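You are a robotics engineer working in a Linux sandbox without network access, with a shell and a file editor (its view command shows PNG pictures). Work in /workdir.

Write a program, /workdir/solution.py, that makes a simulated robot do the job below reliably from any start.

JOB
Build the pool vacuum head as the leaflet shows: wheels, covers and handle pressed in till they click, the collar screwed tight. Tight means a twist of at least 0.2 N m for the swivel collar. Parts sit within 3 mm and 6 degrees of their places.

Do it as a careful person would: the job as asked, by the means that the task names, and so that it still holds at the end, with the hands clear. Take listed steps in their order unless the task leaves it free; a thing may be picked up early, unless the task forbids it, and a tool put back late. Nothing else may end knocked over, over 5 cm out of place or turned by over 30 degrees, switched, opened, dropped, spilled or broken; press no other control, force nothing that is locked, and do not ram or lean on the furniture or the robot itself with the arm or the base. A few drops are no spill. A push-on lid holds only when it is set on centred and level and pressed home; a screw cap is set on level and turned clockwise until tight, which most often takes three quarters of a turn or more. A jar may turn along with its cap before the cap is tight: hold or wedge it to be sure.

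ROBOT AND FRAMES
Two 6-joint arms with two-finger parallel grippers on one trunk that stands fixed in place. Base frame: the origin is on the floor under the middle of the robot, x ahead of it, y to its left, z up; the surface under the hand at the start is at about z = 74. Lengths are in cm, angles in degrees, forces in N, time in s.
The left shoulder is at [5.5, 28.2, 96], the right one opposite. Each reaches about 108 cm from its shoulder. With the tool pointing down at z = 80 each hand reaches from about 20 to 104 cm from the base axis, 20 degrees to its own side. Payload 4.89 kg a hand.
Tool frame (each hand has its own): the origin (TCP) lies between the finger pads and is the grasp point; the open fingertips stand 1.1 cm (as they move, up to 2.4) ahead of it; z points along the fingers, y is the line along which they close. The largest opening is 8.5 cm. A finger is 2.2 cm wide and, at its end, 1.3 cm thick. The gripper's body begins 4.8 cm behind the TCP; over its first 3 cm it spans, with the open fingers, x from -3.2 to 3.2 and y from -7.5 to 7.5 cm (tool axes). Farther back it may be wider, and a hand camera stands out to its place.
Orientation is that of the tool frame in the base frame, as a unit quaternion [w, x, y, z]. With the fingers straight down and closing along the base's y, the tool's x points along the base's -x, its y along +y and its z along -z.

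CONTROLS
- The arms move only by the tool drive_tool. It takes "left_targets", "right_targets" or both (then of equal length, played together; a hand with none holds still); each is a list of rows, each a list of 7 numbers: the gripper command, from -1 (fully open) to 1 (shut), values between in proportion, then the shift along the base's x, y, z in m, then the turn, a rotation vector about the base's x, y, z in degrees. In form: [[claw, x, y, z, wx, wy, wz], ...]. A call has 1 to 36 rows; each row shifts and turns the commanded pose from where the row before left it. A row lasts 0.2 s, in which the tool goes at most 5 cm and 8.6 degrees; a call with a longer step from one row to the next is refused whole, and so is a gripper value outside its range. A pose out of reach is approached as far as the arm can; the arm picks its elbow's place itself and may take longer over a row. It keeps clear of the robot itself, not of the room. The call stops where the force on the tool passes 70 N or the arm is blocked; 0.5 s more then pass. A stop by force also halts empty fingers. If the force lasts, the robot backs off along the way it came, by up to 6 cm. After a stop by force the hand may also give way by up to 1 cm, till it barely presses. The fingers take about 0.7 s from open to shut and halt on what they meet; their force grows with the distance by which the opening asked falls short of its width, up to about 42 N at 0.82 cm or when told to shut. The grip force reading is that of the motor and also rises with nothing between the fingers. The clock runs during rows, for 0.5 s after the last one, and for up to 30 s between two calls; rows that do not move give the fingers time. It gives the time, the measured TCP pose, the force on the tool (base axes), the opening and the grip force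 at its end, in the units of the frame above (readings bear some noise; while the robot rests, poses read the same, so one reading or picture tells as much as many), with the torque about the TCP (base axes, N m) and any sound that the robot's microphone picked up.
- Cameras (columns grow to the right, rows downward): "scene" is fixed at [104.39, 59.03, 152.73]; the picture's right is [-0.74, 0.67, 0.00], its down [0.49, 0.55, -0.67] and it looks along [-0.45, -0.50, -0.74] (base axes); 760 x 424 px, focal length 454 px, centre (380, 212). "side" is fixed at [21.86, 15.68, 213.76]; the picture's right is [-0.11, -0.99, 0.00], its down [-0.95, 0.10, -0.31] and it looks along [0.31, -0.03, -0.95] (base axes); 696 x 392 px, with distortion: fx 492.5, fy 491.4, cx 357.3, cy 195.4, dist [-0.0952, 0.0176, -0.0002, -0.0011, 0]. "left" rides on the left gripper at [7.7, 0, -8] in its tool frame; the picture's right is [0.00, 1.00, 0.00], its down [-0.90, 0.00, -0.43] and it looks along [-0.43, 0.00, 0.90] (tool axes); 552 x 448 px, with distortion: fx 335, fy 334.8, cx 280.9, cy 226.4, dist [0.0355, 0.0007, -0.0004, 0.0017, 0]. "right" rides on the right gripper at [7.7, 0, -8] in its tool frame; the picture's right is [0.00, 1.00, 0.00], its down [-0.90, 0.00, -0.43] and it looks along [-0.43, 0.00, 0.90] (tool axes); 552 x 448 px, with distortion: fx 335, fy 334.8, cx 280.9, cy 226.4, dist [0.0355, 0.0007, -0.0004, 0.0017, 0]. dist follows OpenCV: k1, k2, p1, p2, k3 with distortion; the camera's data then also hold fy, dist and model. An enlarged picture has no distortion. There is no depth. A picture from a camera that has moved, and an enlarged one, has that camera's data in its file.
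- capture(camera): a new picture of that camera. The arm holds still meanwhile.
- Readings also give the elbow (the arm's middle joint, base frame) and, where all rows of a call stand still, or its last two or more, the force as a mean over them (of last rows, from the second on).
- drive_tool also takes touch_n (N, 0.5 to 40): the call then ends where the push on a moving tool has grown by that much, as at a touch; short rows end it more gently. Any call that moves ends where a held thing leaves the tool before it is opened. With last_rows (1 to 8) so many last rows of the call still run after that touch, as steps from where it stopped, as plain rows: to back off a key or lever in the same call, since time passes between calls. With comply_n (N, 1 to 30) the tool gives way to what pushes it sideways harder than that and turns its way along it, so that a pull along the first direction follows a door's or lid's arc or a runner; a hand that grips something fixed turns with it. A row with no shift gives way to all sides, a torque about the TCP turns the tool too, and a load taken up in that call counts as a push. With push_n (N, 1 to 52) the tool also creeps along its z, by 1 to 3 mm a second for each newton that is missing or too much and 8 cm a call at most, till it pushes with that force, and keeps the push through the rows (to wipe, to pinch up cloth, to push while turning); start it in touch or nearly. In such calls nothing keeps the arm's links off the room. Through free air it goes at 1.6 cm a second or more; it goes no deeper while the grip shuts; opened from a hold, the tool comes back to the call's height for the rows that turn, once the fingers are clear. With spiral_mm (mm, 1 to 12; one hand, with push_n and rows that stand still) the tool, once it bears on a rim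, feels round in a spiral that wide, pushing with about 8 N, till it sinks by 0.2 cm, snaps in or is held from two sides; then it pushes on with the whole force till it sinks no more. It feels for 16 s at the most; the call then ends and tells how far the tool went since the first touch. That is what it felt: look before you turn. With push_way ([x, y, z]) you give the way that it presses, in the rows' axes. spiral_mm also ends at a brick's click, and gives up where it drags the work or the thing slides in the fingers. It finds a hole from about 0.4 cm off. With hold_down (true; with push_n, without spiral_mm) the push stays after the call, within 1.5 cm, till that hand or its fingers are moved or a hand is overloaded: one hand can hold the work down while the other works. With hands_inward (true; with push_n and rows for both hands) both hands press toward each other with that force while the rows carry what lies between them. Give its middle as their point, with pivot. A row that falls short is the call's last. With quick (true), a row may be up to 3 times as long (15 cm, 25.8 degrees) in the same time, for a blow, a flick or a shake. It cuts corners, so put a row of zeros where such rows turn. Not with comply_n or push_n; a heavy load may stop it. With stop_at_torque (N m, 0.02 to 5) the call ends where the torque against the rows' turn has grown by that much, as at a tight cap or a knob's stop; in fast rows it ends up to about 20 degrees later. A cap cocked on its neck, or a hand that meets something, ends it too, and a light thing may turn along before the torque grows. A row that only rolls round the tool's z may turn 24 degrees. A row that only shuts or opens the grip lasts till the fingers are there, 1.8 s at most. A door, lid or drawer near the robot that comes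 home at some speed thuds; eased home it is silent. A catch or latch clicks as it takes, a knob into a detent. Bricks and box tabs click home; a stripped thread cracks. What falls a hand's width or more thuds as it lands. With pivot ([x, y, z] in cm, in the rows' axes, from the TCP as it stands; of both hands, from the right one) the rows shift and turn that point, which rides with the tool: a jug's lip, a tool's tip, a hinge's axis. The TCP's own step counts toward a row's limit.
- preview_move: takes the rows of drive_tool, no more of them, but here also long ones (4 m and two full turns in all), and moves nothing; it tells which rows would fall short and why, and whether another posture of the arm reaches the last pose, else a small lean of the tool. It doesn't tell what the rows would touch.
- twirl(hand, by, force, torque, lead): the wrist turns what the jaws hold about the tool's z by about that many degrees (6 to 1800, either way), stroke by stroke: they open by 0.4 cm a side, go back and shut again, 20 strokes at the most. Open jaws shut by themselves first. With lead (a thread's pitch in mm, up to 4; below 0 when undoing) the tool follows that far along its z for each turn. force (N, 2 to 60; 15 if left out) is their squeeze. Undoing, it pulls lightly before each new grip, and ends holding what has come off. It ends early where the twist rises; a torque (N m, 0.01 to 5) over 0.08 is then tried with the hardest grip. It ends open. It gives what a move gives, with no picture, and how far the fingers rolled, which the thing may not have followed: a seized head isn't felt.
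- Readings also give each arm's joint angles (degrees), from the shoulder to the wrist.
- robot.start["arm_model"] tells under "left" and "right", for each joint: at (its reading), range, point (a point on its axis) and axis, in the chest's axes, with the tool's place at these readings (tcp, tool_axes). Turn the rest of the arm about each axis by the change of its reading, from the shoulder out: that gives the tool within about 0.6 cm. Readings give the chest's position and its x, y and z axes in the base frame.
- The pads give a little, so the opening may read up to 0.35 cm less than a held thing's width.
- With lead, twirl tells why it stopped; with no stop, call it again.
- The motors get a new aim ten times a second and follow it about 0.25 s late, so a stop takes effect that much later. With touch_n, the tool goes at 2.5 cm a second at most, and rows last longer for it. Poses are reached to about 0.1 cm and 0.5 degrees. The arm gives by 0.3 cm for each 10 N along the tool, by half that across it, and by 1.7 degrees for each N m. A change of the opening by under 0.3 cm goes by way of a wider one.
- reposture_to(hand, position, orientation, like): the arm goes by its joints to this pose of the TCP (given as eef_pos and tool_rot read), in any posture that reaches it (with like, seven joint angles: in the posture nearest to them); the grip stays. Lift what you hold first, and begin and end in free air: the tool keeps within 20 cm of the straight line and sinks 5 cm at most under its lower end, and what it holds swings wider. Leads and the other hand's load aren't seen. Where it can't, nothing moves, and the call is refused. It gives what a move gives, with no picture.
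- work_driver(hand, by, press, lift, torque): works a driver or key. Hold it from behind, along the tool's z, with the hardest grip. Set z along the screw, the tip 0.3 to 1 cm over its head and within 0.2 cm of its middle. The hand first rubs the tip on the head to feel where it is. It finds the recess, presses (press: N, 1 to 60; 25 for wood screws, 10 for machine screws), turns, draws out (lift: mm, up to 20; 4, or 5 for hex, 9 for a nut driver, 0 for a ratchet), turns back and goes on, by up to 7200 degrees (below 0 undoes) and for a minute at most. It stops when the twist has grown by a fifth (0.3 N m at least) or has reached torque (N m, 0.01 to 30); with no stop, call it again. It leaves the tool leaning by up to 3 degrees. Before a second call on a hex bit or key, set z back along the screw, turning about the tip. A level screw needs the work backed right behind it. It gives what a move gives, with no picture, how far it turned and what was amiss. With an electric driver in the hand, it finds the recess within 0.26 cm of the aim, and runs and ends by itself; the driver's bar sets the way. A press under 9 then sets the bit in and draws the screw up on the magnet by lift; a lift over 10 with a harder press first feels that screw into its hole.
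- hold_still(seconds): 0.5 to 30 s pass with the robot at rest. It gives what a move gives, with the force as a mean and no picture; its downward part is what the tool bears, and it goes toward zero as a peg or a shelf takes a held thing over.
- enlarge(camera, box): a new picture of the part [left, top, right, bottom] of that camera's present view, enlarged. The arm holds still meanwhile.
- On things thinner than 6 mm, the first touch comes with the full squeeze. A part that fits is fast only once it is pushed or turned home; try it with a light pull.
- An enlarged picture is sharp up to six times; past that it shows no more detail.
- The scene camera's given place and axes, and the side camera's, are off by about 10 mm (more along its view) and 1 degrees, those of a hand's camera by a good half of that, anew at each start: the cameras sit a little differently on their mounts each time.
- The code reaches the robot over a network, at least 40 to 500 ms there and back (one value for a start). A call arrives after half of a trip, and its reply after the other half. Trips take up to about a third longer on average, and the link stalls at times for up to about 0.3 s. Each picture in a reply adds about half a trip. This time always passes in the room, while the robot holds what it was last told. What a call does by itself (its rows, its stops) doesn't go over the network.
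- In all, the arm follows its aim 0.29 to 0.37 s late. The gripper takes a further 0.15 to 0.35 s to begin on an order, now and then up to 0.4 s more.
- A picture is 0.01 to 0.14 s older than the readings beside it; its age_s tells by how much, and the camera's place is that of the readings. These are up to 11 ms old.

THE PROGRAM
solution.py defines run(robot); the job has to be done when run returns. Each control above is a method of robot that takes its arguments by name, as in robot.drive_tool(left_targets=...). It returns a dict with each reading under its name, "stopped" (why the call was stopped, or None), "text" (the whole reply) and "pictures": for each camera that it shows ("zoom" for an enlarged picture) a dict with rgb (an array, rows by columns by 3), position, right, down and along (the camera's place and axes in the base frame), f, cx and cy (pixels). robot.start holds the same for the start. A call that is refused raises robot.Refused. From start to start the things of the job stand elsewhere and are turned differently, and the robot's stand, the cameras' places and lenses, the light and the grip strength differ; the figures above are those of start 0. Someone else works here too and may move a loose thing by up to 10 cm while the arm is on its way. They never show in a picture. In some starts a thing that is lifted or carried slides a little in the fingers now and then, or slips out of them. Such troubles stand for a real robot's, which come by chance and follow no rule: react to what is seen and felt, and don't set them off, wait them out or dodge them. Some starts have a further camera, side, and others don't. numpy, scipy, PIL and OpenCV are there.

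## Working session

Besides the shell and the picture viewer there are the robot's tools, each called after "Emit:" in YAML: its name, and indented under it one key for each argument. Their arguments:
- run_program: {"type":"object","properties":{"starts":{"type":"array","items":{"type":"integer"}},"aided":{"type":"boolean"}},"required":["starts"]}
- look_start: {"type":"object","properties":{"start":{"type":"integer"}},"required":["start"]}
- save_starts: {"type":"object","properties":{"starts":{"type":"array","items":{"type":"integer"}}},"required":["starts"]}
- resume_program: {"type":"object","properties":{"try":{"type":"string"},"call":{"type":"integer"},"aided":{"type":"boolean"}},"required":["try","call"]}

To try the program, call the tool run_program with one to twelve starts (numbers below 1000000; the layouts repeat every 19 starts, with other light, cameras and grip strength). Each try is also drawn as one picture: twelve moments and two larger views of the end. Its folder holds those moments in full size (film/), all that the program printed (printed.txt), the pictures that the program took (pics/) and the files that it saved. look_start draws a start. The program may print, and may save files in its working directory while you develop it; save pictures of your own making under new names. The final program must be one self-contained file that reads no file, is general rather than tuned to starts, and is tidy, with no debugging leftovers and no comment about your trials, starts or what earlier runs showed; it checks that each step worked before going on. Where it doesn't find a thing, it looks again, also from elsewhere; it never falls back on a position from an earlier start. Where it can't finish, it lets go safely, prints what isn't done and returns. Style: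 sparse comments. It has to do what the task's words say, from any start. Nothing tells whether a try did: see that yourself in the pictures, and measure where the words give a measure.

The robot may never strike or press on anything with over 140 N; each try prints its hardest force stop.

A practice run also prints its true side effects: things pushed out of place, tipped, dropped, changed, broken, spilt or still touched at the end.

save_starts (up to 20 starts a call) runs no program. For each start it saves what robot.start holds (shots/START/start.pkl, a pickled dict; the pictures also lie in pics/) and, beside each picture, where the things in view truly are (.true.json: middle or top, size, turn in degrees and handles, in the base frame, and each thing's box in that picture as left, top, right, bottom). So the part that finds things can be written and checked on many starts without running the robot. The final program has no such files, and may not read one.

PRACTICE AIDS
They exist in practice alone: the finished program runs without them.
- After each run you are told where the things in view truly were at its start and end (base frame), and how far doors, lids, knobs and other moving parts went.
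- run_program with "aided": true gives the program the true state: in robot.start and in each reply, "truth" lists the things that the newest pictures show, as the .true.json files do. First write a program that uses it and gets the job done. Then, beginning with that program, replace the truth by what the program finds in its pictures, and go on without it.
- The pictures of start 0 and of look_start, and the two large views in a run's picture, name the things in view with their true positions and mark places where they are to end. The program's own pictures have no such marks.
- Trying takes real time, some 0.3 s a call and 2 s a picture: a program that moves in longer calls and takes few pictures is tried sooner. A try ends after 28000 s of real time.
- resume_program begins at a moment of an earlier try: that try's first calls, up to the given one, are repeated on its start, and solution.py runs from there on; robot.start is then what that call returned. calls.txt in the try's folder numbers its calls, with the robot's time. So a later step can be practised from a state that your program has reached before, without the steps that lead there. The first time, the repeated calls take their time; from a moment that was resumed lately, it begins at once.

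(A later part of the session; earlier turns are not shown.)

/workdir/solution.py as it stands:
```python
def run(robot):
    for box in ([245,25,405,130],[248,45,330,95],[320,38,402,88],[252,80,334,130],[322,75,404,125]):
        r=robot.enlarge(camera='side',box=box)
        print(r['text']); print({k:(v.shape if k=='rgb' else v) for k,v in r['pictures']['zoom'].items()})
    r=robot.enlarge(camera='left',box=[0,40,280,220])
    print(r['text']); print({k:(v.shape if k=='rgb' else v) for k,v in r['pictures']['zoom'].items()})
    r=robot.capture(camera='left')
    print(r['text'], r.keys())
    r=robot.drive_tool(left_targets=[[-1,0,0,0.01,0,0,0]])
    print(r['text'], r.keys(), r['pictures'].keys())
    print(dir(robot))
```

Emit:
run_program:
  starts: [0]
  aided: true

```text
start 0: the program ran to its end; ended at 2 s after 8 calls; force stops 0; side effects: none; picture: runs/002_start0/film.png
truly, at the start (base frame, cm): vacuum plate middle [55.0, 7.2, 75.8], turned -91.0 degrees; steel weight middle [79.5, -6.1, 74.9], turned 128.0 degrees; steel weight middle [71.0, -17.8, 74.9], turned -96.0 degrees; steel weight middle [81.4, -18.5, 74.9], turned 179.0 degrees; steel weight middle [65.9, -15.1, 74.9], turned 20.0 degrees; hose swivel middle [69.8, 22.4, 76.0], turned -139.0 degrees; vacuum wheel middle [77.8, 17.6, 76.0], turned 165.0 degrees; vacuum wheel middle [49.7, 45.7, 76.0], turned 126.0 degrees; vacuum wheel middle [73.0, 2.4, 76.0], turned -178.0 degrees; vacuum wheel middle [86.5, 15.1, 76.0], turned -36.0 degrees; weight cover middle [61.3, -25.3, 75.1], turned 172.0 degrees; weight cover middle [69.5, -38.5, 75.1], turned -24.0 degrees; swivel collar middle [72.4, 9.7, 74.9], turned -71.0 degrees; pole handle middle [48.9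, 29.2, 79.9], turned 121.0 degrees; parts holder middle [63.8, 36.0, 74.6], turned -90.0 degrees
truly, at the end (base frame, cm): vacuum plate middle [55.0, 7.2, 75.8], turned -91.0 degrees; steel weight middle [79.5, -6.1, 74.9], turned 128.0 degrees; steel weight middle [71.0, -17.8, 74.9], turned -96.0 degrees; steel weight middle [81.4, -18.5, 74.9], turned 179.0 degrees; steel weight middle [65.9, -15.1, 74.9], turned 20.0 degrees; hose swivel middle [69.8, 22.4, 76.0], turned -139.0 degrees; vacuum wheel middle [77.8, 17.6, 76.0], turned 165.0 degrees; vacuum wheel middle [49.7, 45.7, 76.0], turned 126.0 degrees; vacuum wheel middle [73.0, 2.4, 76.0], turned -178.0 degrees; vacuum wheel middle [86.5, 15.1, 76.0], turned -36.0 degrees; weight cover middle [61.3, -25.3, 75.1], turned 172.0 degrees; weight cover middle [69.5, -38.5, 75.1], turned -24.0 degrees; swivel collar middle [72.4, 9.7, 74.9], turned -71.0 degrees; pole handle middle [48.9, 29.2, 79.9], turned 121.0 degrees; parts holder middle [63.8, 36.0, 74.6], turned -90.0 degrees
 ]), 'down': array([-0.9463,  0.1015, -0.3068]), 'along': array([ 0.3051, -0.0327, -0.9518]), 'f': 3757.3, 'cx': 842.1, 'cy': 890.3, 'age_s': 0.055, 'rgb': (390, 696, 3)}
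7.68 times; it has an f, cx and cy of its own
{'position': array([ 21.86,  15.68, 213.76]), 'right': array([-0.1066, -0.9943,  0.    ]), 'down': array([-0.9463,  0.1015, -0.3068]), 'along': array([ 0.3051, -0.0327, -0.9518]), 'f': 3783.2, 'cx': 303.6, 'cy': 932.7, 'age_s': 0.061, 'rgb': (390, 696, 3)}
2.01 times; it has an f, cx and cy of its own
{'position': array([ 48.56,  26.5 , 114.19]), 'right': array([ 0.001 ,  1.    , -0.0011]), 'down': array([ 9.020e-01, -5.000e-04,  4.316e-01]), 'along': array([ 0.4316, -0.0014, -0.902 ]), 'f': 673.6, 'cx': 553.7, 'cy': 416.2, 'age_s': 0.025, 'rgb': (449, 552, 3)}
taken dict_keys(['stopped', 'text', 'taken', 'truth', 'pictures'])
t: 1.9
left_eef_pos: [56.18, 26.52, 107.2]
left_tool_rot: [0.001, 0.0, 1.0, 0.0]
left_ft_force: [0.2, -0.8, 0.2]
left_ft_torque: [-0.01, -0.02, 0.01]
left_finger_gap: 8.52
left_finger_force: 0.0
left_joint angles: [2.4, 3.0, 0.0, 97.4, 100.4, 90.0, 2.4]
left_elbow: [8.25, 41.15, 138.53]
right_eef_pos: [54.11, -14.64, 107.66]
right_tool_rot: [0.0, 0.0, 1.0, 0.0]
right_ft_force: [-0.3, -0.7, 1.0]
right_ft_torque: [0.01, 0.01, -0.02]
right_finger_gap: 8.52
right_finger_force: 0.2
right_joint angles: [15.6, 6.7, 0.0, 92.6, 99.4, 90.0, 15.7]
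right_elbow: [10.41, -40.01, 138.32]
left joints allow a turn about the tool's z of: [170.0, -170.0]
chest position: [-0.01, 0.01, 96.0]
chest axes: [[1.0, 0.0, 0.0], [0.0, 1.0, 0.0], [0.0, 0.0, 1.0]] dict_keys(['stopped', 'text', 't', 'left_eef_pos', 'left_tool_rot', 'left_ft_force', 'left_ft_torque', 'left_finger_gap', 'left_finger_force', 'left_joint angles', 'left_elbow', 'right_eef_pos', 'right_tool_rot', 'right_ft_force', 'right_ft_torque', 'right_finger_gap', 'right_finger_force', 'right_joint angles', 'right_elbow', "left joints allow a turn about the tool's z of", 'chest position', 'chest axes', 'truth', 'pictures']) dict_keys([])
['Refused', '__class__', '__delattr__', '__dict__', '__dir__', '__doc__', '__eq__', '__firstlineno__', '__format__', '__ge__', '__getattr__', '__getattribute__', '__getstate__', '__gt__', '__hash__', '__init__', '__init_subclass__', '__le__', '__lt__', '__module__', '__ne__', '__new__', '__reduce__', '__reduce_ex__', '__repr__', '__setattr__', '__sizeof__', '__static_attributes__', '__str__', '__subclasshook__', '__weakref__', '_answer', '_n', 'start']
```

Emit:
look_start:
  start: 3

```text
t: 0.0
left_eef_pos: [53.32, 17.3, 107.87]
left_tool_rot: [0.0, 0.0, 1.0, 0.0]
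left_ft_force: [1.0, 0.1, -0.8]
left_ft_torque: [-0.02, 0.01, -0.02]
left_finger_gap: 8.55
left_finger_force: 0.1
left_joint angles: [13.0, 4.0, 0.0, 95.3, 99.3, 90.0, 13.0]
left_elbow: [8.7, 40.52, 138.44]
right_eef_pos: [61.03, -35.04, 103.71]
right_tool_rot: [0.0, 0.0, 1.0, 0.0]
right_ft_force: [0.8, -0.7, 0.0]
right_ft_torque: [-0.03, 0.01, 0.0]
right_finger_gap: 8.52
right_finger_force: 0.0
right_joint angles: [-6.8, 8.1, 0.0, 96.9, 105.0, 90.0, -6.7]
right_elbow: [11.82, -41.85, 137.94]
chest position: [0.0, -0.02, 96.01]
chest axes: [[1.0, -0.0002, 0.0], [0.0002, 1.0, 0.0], [0.0, 0.0, 1.0]]
pictures: runs/003_start3/pics/000_scene.png, runs/003_start3/pics/000_right.png, runs/003_start3/pics/000_left.png, runs/003_start3/pics/000_side.png
```

```bash
cd /workdir; ls -R runs/002_start0; cat runs/002_start0/calls.txt; cat runs/002_start0/printed.txt | head -20; python3 -c "
from PIL import Image
import glob
fs=sorted(glob.glob('runs/002_start0/pics/*zoom*.png'))
print(fs)
ims=[Image.open(f) for f in fs]
W=Image.new('RGB',(696*2,390*3+60))
for i,m in enumerate(ims): W.paste(m,((i%2)*696,(i//2)*390))
W.save('tmp/a.png')
"
```

```text
runs/002_start0:
calls.txt
film
film.png
pics
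printed.txt
solution.py

runs/002_start0/film:
00_0s.png
01_0s.png
02_0s.png
03_0s.png
04_0s.png
05_0s.png
06_2s.png
07_2s.png
08_2s.png
09_2s.png
10_2s.png
11_2s.png

runs/002_start0/pics:
000_left.json
000_left.png
000_right.json
000_right.png
000_scene.json
000_scene.png
000_side.json
000_side.png
001_zoom.json
001_zoom.png
002_zoom.json
002_zoom.png
003_zoom.json
003_zoom.png
004_zoom.json
004_zoom.png
005_zoom.json
005_zoom.png
006_zoom.json
006_zoom.png
007_left.json
007_left.png
1 0.1 s enlarge
2 0.3 s enlarge
3 0.4 s enlarge
4 0.6 s enlarge
5 0.7 s enlarge
6 0.8 s enlarge
7 1.0 s capture
8 1.9 s drive_tool
3.61 times; it has an f, cx and cy of its own
{'position': array([ 21.86,  15.68, 213.76]), 'right': array([-0.1066, -0.9943,  0.    ]), 'down': array([-0.9463,  0.1015, -0.3068]), 'along': array([ 0.3051, -0.0327, -0.9518]), 'f': 1779.6, 'cx': 466.5, 'cy': 626.6, 'age_s': 0.084, 'rgb': (390, 696, 3)}
7.54 times; it has an f, cx and cy of its own
{'position': array([ 21.86,  15.68, 213.76]), 'right': array([-0.1066, -0.9943,  0.    ]), 'down': array([-0.9463,  0.1015, -0.3068]), 'along': array([ 0.3051, -0.0327, -0.9518]), 'f': 3712.8, 'cx': 868.2, 'cy': 1151.3, 'age_s': 0.08, 'rgb': (390, 696, 3)}
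7.59 times; it has an f, cx and cy of its own
{'position': array([ 21.86,  15.68, 213.76]), 'right': array([-0.1066, -0.9943,  0.    ]), 'down': array([-0.9463,  0.1015, -0.3068]), 'along': array([ 0.3051, -0.0327, -0.9518]), 'f': 3738.1, 'cx': 319.0, 'cy': 1210.2, 'age_s': 0.086, 'rgb': (390, 696, 3)}
7.63 times; it has an f, cx and cy of its own
{'position': array([ 21.86,  15.68, 213.76]), 'right': array([-0.1066, -0.9943,  0.    ]), 'down': array([-0.9463,  0.1015, -0.3068]), 'along': array([ 0.3051, -0.0327, -0.9518]), 'f': 3757.3, 'cx': 842.1, 'cy': 890.3, 'age_s': 0.055, 'rgb': (390, 696, 3)}
7.68 times; it has an f, cx and cy of its own
{'position': array([ 21.86,  15.68, 213.76]), 'right': array([-0.1066, -0.9943,  0.    ]), 'down': array([-0.9463,  0.1015, -0.3068]), 'along': array([ 0.3051, -0.0327, -0.9518]), 'f': 3783.2, 'cx': 303.6, 'cy': 932.7, 'age_s': 0.061, 'rgb': (390, 696, 3)}
2.01 times; it has an f, cx and cy of its own
{'position': array([ 48.56,  26.5 , 114.19]), 'right': array([ 0.001 ,  1.    , -0.0011]), 'down': array([ 9.020e-01, -5.000e-04,  4.316e-01]), 'along': array([ 0.4316, -0.0014, -0.902 ]), 'f': 673.6, 'cx': 553.7, 'cy': 416.2, 'age_s': 0.025, 'rgb': (449, 552, 3)}
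taken dict_keys(['stopped', 'text', 'taken', 'truth', 'pictures'])
t: 1.9
left_eef_pos: [56.18, 26.52, 107.2]
left_tool_rot: [0.001, 0.0, 1.0, 0.0]
left_ft_force: [0.2, -0.8, 0.2]
left_ft_torque: [-0.01, -0.02, 0.01]
left_finger_gap: 8.52
left_finger_force: 0.0
['runs/002_start0/pics/001_zoom.png', 'runs/002_start0/pics/002_zoom.png', 'runs/002_start0/pics/003_zoom.png', 'runs/002_start0/pics/004_zoom.png', 'runs/002_start0/pics/005_zoom.png', 'runs/002_start0/pics/006_zoom.png']
```

View /workdir/tmp/a.png

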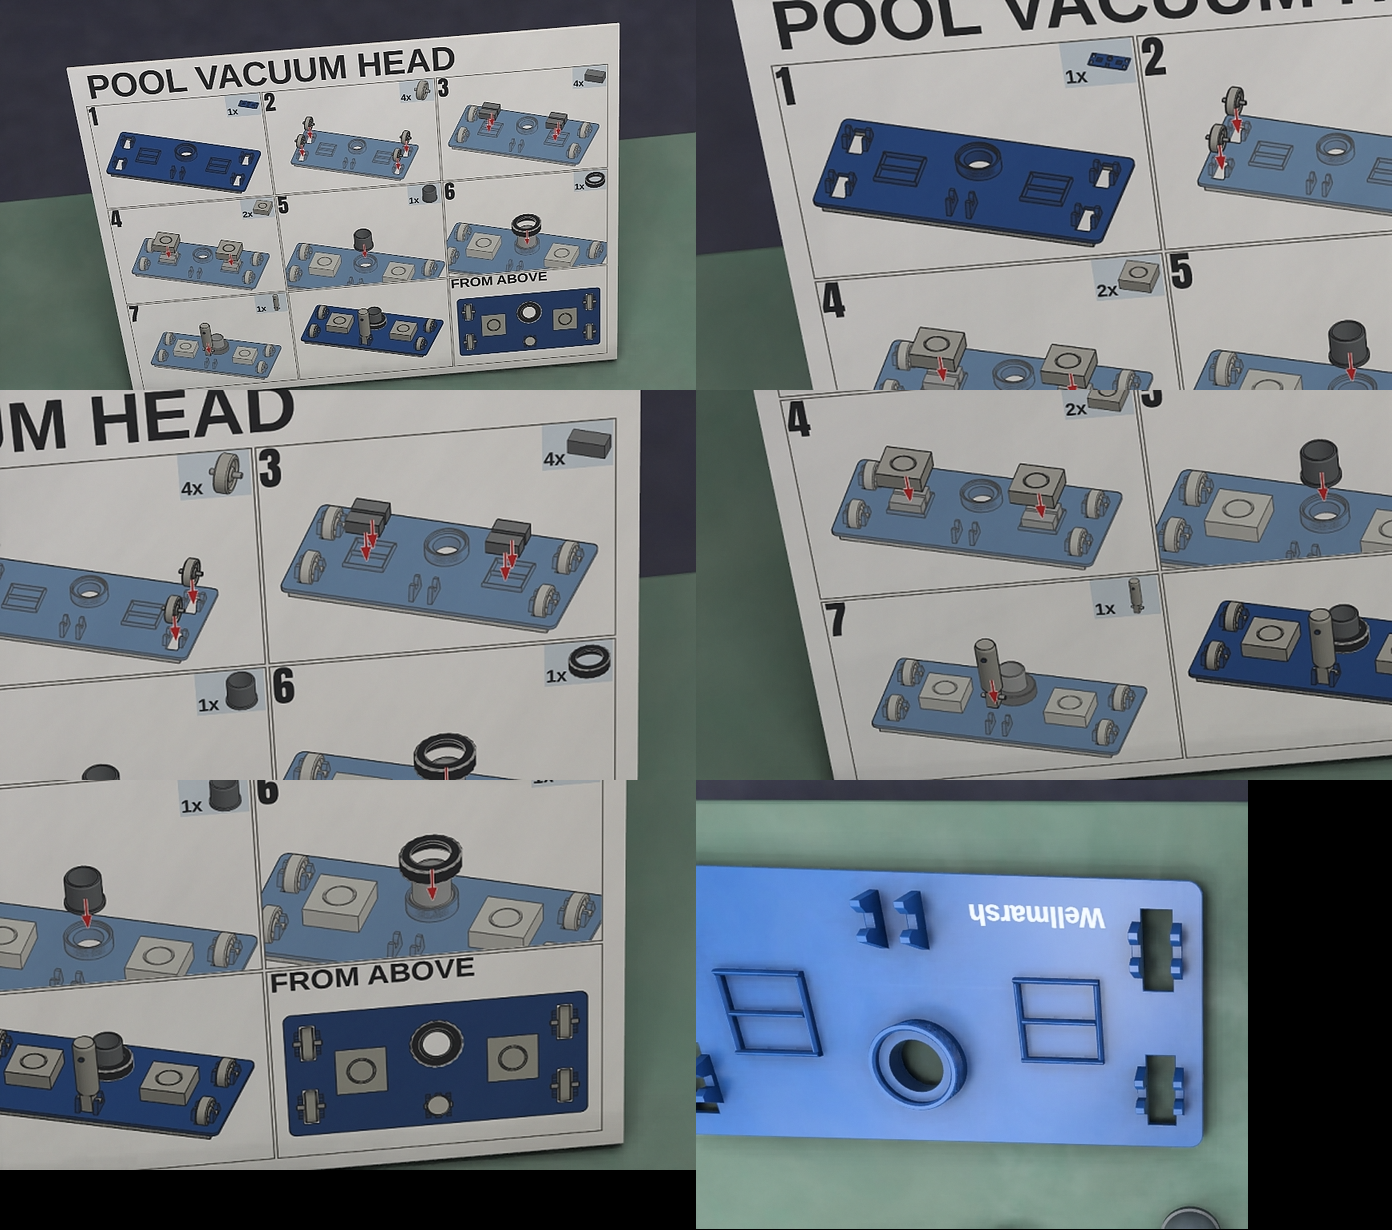

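View /workdir/runs/002_start0/film.png

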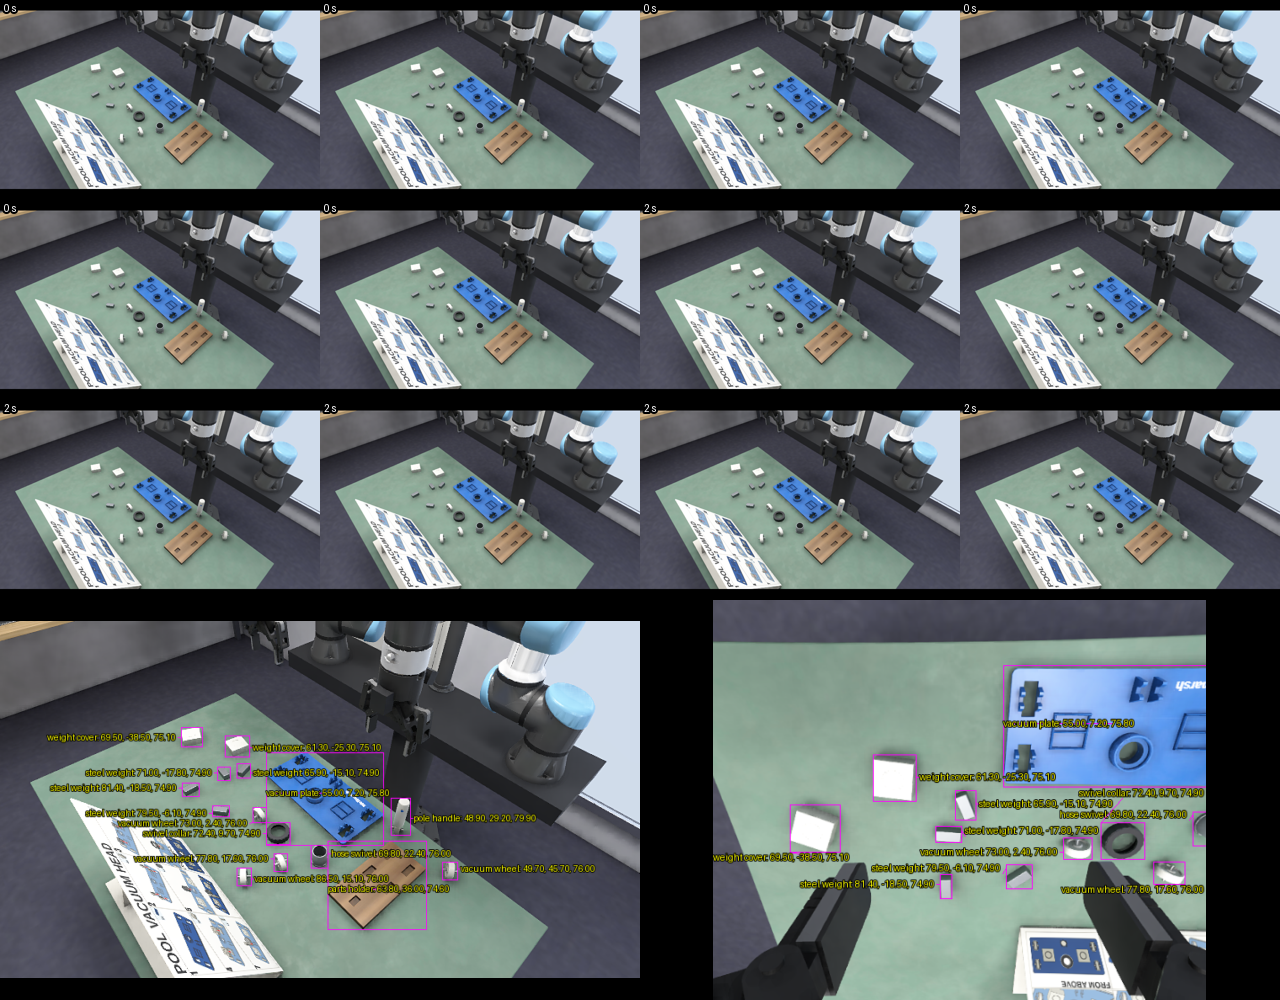

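```bash
cd /workdir; cat > base.py <<'E'
import numpy as np, cv2, pickle, time
from scipy.spatial.transform import Rotation as Rot
R0=np.diag([-1.,1,-1])
def Rz(a): return Rot.from_euler('z',a,degrees=True).as_matrix()
def Ry(a): return Rot.from_euler('y',a,degrees=True).as_matrix()
def Rx(a): return Rot.from_euler('x',a,degrees=True).as_matrix()
def q2R(q): return Rot.from_quat([q[1],q[2],q[3],q[0]]).as_matrix()
class B:
    def __init__(s,robot):
        s.r=robot; s.last=robot.start; s.grip={'left':-1,'right':-1}; s.log=[]
    def pose(s,h): return np.array(s.last[h+'_eef_pos']),q2R(s.last[h+'_tool_rot'])
    def move(s,h,p,R,grip=None,step=4.5,**kw):
        p0,Rc=s.pose(h)
        if grip is not None: s.grip[h]=grip
        d=np.array(p)-p0; w=np.degrees(Rot.from_matrix(R@Rc.T).as_rotvec())
        n=int(max(1,np.ceil(np.linalg.norm(d)/step),np.ceil(np.linalg.norm(w)/8)))
        rows=[[s.grip[h],*(d/n/100),*(w/n)]]*n
        for i in range(0,n,36):
            s.last=s.r.drive_tool(**{h+'_targets':[list(map(float,x)) for x in rows[i:i+36]]},**kw)
        if s.last['stopped']: print('stopped',s.last['stopped'])
        return s.last
    def shot(s,h,box=None,tag=''):
        r=s.r.capture(camera=h) if box is None else s.r.enlarge(camera=h,box=[int(b) for b in box])
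        pic=list(r['pictures'].values())[0]
        s.log.append(dict(tag=tag,hand=h,box=box,pic=pic,last={k:v for k,v in s.last.items() if k not in('pictures','text')},truth=r.get('truth')))
        return pic
    def look(s,h,target,dist,yaw,tilt,box=None,tag=''):
        # tilt: camera's angle from the vertical
        R=Rz(yaw)@Ry(25.5-tilt)@R0
        al=R@np.array([-0.4305,0,0.9026])
        p=np.array(target)-al*dist-R@np.array([7.7,0,-8])
        p0,Rc=s.pose(h)
        s.move(h,p,R)
        s.move(h,p,R)
        print(tag,'err',np.round(s.pose(h)[0]-p,2),s.last[h+'_joint angles'])
        return s.shot(h,box,tag)
    def save(s): pickle.dump(s.log,open('log.pkl','wb'))
E
cat > tmp/ex1.py <<'E'
def run(robot):
    b=B(robot)
    print(robot.start['truth'])
    b.move('right',[50,-45,110],R0)
    c=np.array([55,7.2,75.5])
    box=[276-110,224-90,276+110,224+90]
    b.look('left',c,38,0,0,None,'plate top')
    b.shot('left',[100,140,290,310],'plate top R')
    b.shot('left',[270,140,460,310],'plate top L')
    b.look('left',c,38,90,25,None,'plate top')
    b.look('left',c,38,-90,25,None,'plate top')
    b.look('left',[51,21,76],26,0,0,[276-46,224-37,276+46,224+37],'clip top')
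    b.look('left',[51,21,76],28,-90,50,[276-46,224-37,276+46,224+37],'clip side')
    b.look('left',[51,21,76],32,0,50,[276-46,224-37,276+46,224+37],'clip front')
    b.look('left',[50,7.2,76],32,0,50,[276-46,224-37,276+46,224+37],'hclip front')
    b.look('left',[50,7.2,76],32,-90,50,[276-46,224-37,276+46,224+37],'hclip side')
    b.look('left',[50,7.2,76],26,0,0,[276-46,224-37,276+46,224+37],'hclip top')
    b.look('left',[57.5,7.2,76],26,0,0,[276-46,224-37,276+46,224+37],'boss top')
    b.look('left',[57.5,7.2,76],30,-90,50,[276-46,224-37,276+46,224+37],'boss side')
    b.look('left',[55,15.5,76],30,-90,50,[276-46,224-37,276+46,224+37],'bay side')
    b.look('left',[55,15.5,76],26,0,0,[276-46,224-37,276+46,224+37],'bay top')
    b.look('left',[69.8,22.4,76],30,0,50,[276-46,224-37,276+46,224+37],'swivel')
    b.look('left',[72.4,9.7,75],30,0,50,[276-46,224-37,276+46,224+37],'collar')
    b.look('left',[72.4,9.7,75],26,0,0,[276-46,224-37,276+46,224+37],'collar top')
    b.look('left',[73,2.4,76],26,0,0,[276-46,224-37,276+46,224+37],'wheel top')
    b.look('left',[73,2.4,76],30,0,50,[276-46,224-37,276+46,224+37],'wheel')
    b.look('left',[48.9,29.2,80],36,0,50,[276-70,224-60,276+70,224+60],'handle')
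    b.look('left',[48.9,29.2,80],36,-59,50,[276-70,224-60,276+70,224+60],'handle')
    b.look('left',[48.9,29.2,80],36,31,50,[276-70,224-60,276+70,224+60],'handle')
    b.look('left',[48.9,29.2,80],36,0,0,[276-46,224-37,276+46,224+37],'handle top')
    b.move('left',[50,40,110],R0)
    b.look('right',[61.3,-25.3,75],30,0,50,[276-46,224-37,276+46,224+37],'cover')
    b.look('right',[65.9,-15.1,75],30,0,50,[276-46,224-37,276+46,224+37],'weight')
    b.save()
E
cat base.py tmp/ex1.py > solution.py
```

```text
(no output)
```

Emit:
run_program:
  starts: [0]
  aided: true

```text
start 0: the program ran to its end; ended at 91 s after 76 calls; force stops 0; side effects: none; picture: runs/004_start0/film.png
truly, at the start (base frame, cm): vacuum plate middle [55.0, 7.2, 75.8], turned -91.0 degrees; steel weight middle [79.5, -6.1, 74.9], turned 128.0 degrees; steel weight middle [71.0, -17.8, 74.9], turned -96.0 degrees; steel weight middle [81.4, -18.5, 74.9], turned 179.0 degrees; steel weight middle [65.9, -15.1, 74.9], turned 20.0 degrees; hose swivel middle [69.8, 22.4, 76.0], turned -139.0 degrees; vacuum wheel middle [77.8, 17.6, 76.0], turned 165.0 degrees; vacuum wheel middle [49.7, 45.7, 76.0], turned 126.0 degrees; vacuum wheel middle [73.0, 2.4, 76.0], turned -178.0 degrees; vacuum wheel middle [86.5, 15.1, 76.0], turned -36.0 degrees; weight cover middle [61.3, -25.3, 75.1], turned 172.0 degrees; weight cover middle [69.5, -38.5, 75.1], turned -24.0 degrees; swivel collar middle [72.4, 9.7, 74.9], turned -71.0 degrees; pole handle middle [48.9, 29.2, 79.9], turned 121.0 degrees; parts holder middle [63.8, 36.0, 74.6], turned -90.0 degrees
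truly, at the end (base frame, cm): vacuum plate middle [55.0, 7.2, 75.8], turned -91.0 degrees; steel weight middle [79.5, -6.1, 74.9], turned 128.0 degrees; steel weight middle [71.0, -17.8, 74.9], turned -96.0 degrees; steel weight middle [81.4, -18.5, 74.9], turned 179.0 degrees; steel weight middle [65.9, -15.1, 74.9], turned 20.0 degrees; hose swivel middle [69.8, 22.4, 76.0], turned -139.0 degrees; vacuum wheel middle [77.8, 17.6, 76.0], turned 165.0 degrees; vacuum wheel middle [49.7, 45.7, 76.0], turned 126.0 degrees; vacuum wheel middle [73.0, 2.4, 76.0], turned -178.0 degrees; vacuum wheel middle [86.5, 15.1, 76.0], turned -36.0 degrees; weight cover middle [61.3, -25.3, 75.1], turned 172.0 degrees; weight cover middle [69.5, -38.5, 75.1], turned -24.0 degrees; swivel collar middle [72.4, 9.7, 74.9], turned -71.0 degrees; pole handle middle [48.9, 29.2, 79.9], turned 121.0 degrees; parts holder middle [63.8, 36.0, 74.6], turned -90.0 degrees
me': 'weight cover', 'centre': [61.3, -25.3, 75.1], 'size': [5.6, 5.6, 2.3], 'yaw': 172.0, 'tilt': 0, 'foot_top_z': [74.0, 76.3]}, {'name': 'weight cover', 'centre': [69.5, -38.5, 75.1], 'size': [5.6, 5.6, 2.3], 'yaw': -24.0, 'tilt': 0, 'foot_top_z': [74.0, 76.3]}, {'name': 'swivel collar', 'centre': [72.4, 9.7, 74.9], 'size': [5.9, 5.9, 1.8], 'yaw': -71.0, 'tilt': 0, 'foot_top_z': [74.0, 75.8]}, {'name': 'pole handle', 'centre': [48.9, 29.2, 79.9], 'size': [3.2, 3.2, 11.8], 'yaw': 121.0, 'tilt': 0, 'foot_top_z': [74.0, 85.8]}, {'name': 'parts holder', 'centre': [63.8, 36.0, 74.6], 'size': [11.0, 21.5, 1.3], 'yaw': -90.0, 'tilt': 0, 'foot_top_z': [74.0, 75.3]}]
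plate top err [0.04 0.05 0.1 ] [18.2, 31.9, 0.0, 62.7, 70.2, 82.4, 16.4]
plate top err [-0.07  0.03  0.1 ] [29.4, 21.5, 0.0, 82.4, 104.4, 89.6, 119.2]
plate top err [ 0.05  0.06 -0.09] [14.5, 9.3, 0.0, 98.4, 107.4, 90.5, -75.5]
clip top err [-0.08  0.05  0.12] [7.3, 23.4, 0.0, 92.8, 90.7, 87.0, 6.6]
clip side err [-0.04 -0.01  0.01] [-17.5, 3.9, 0.0, 125.9, 122.0, 66.8, -109.1]
clip front err [ 0.03 -0.02 -0.13] [18.5, -16.0, 0.0, 148.4, 155.6, 97.7, 17.0]
hclip front err [-0.    0.02 -0.06] [40.7, 0.1, 0.0, 134.0, 153.1, 105.6, 37.8]
hclip side err [ 0.1  -0.1  -0.02] [-3.4, 2.8, 0.0, 124.3, 125.7, 65.8, -93.5]
hclip top err [-0.01  0.06 -0.  ] [19.5, 29.7, 0.0, 83.6, 89.1, 81.7, 17.5]
boss top err [0.06 0.07 0.01] [17.6, 38.4, 0.0, 69.2, 83.2, 82.6, 16.4]
boss side err [ 0.    0.   -0.01] [-1.4, 13.8, 0.0, 113.7, 126.9, 65.7, -91.7]
bay side err [-0.05  0.04 -0.04] [-11.4, 8.5, 0.0, 119.2, 122.5, 66.1, -102.6]
bay top err [-0.03 -0.01  0.04] [11.5, 30.6, 0.0, 81.9, 87.4, 85.0, 10.6]
swivel err [-0.    0.06  0.  ] [8.3, 10.4, 0.0, 126.6, 161.2, 93.4, 7.3]
collar err [ 0.08 -0.03  0.11] [22.2, 21.1, 0.0, 112.9, 157.1, 99.0, 20.2]
collar top err [-0.06  0.09 -0.01] [12.9, 61.5, 0.0, 28.3, 64.5, 84.4, 11.9]
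wheel top err [-0.18  1.72 -0.32] [16.5, 72.9, 0.0, 4.4, 53.3, 83.0, 15.2]
wheel err [ 0.06 -0.06 -0.05] [28.8, 25.7, 0.0, 103.5, 150.6, 101.5, 26.7]
handle err [ 0.13 -0.17  0.01] [-1.4, -49.2, 0.0, 149.1, 124.0, 89.5, -1.0]
handle err [-0.03 -0.11 -0.  ] [-46.1, -27.9, 0.0, 134.7, 100.0, 66.2, -106.6]
handle err [ 0.06 -0.13 -0.04] [30.3, -19.9, 0.0, 135.6, 127.7, 111.3, 59.2]
handle top err [ 0.01  0.   -0.01] [-0.6, 12.3, 0.0, 86.4, 73.0, 90.3, -0.4]
cover err [ 0.09 -0.04 -0.04] [5.8, 0.6, 0.0, 140.5, 165.4, 92.6, 5.2]
weight err [ 0.07  0.15 -0.02] [18.9, 11.9, 0.0, 126.3, 161.4, 97.4, 17.2]
```

```bash
cd /workdir; ls runs/004_start0; cat > tmp/show.py <<'E'
import sys,pickle,numpy as np,cv2
from PIL import Image
log=pickle.load(open(sys.argv[1],'rb'))
idx=[int(x) for x in sys.argv[2].split(',')]
ims=[]
for i in idx:
    im=np.zeros((450,552,3),np.uint8); r=log[i]['pic']['rgb'][:450,:552]; im[:r.shape[0],:r.shape[1]]=r
    cv2.putText(im,f"{i} {log[i]['tag']}",(5,20),0,0.6,(255,255,0),2); ims.append(im)
while len(ims)%3: ims.append(np.zeros_like(ims[0]))
Image.fromarray(np.vstack([np.hstack(ims[i:i+3]) for i in range(0,len(ims),3)])).save(sys.argv[3])
E
python3 tmp/show.py runs/004_start0/log.pkl 0,1,2,3,4,5,6,7,8 tmp/a.png; python3 tmp/show.py runs/004_start0/log.pkl 9,10,11,12,13,14,15,16,17 tmp/b.png;  python3 tmp/show.py runs/004_start0/log.pkl 18,19,20,21,22,23,24,25 tmp/c.png
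```

```text
calls.txt
film
film.png
log.pkl
pics
printed.txt
solution.py
```

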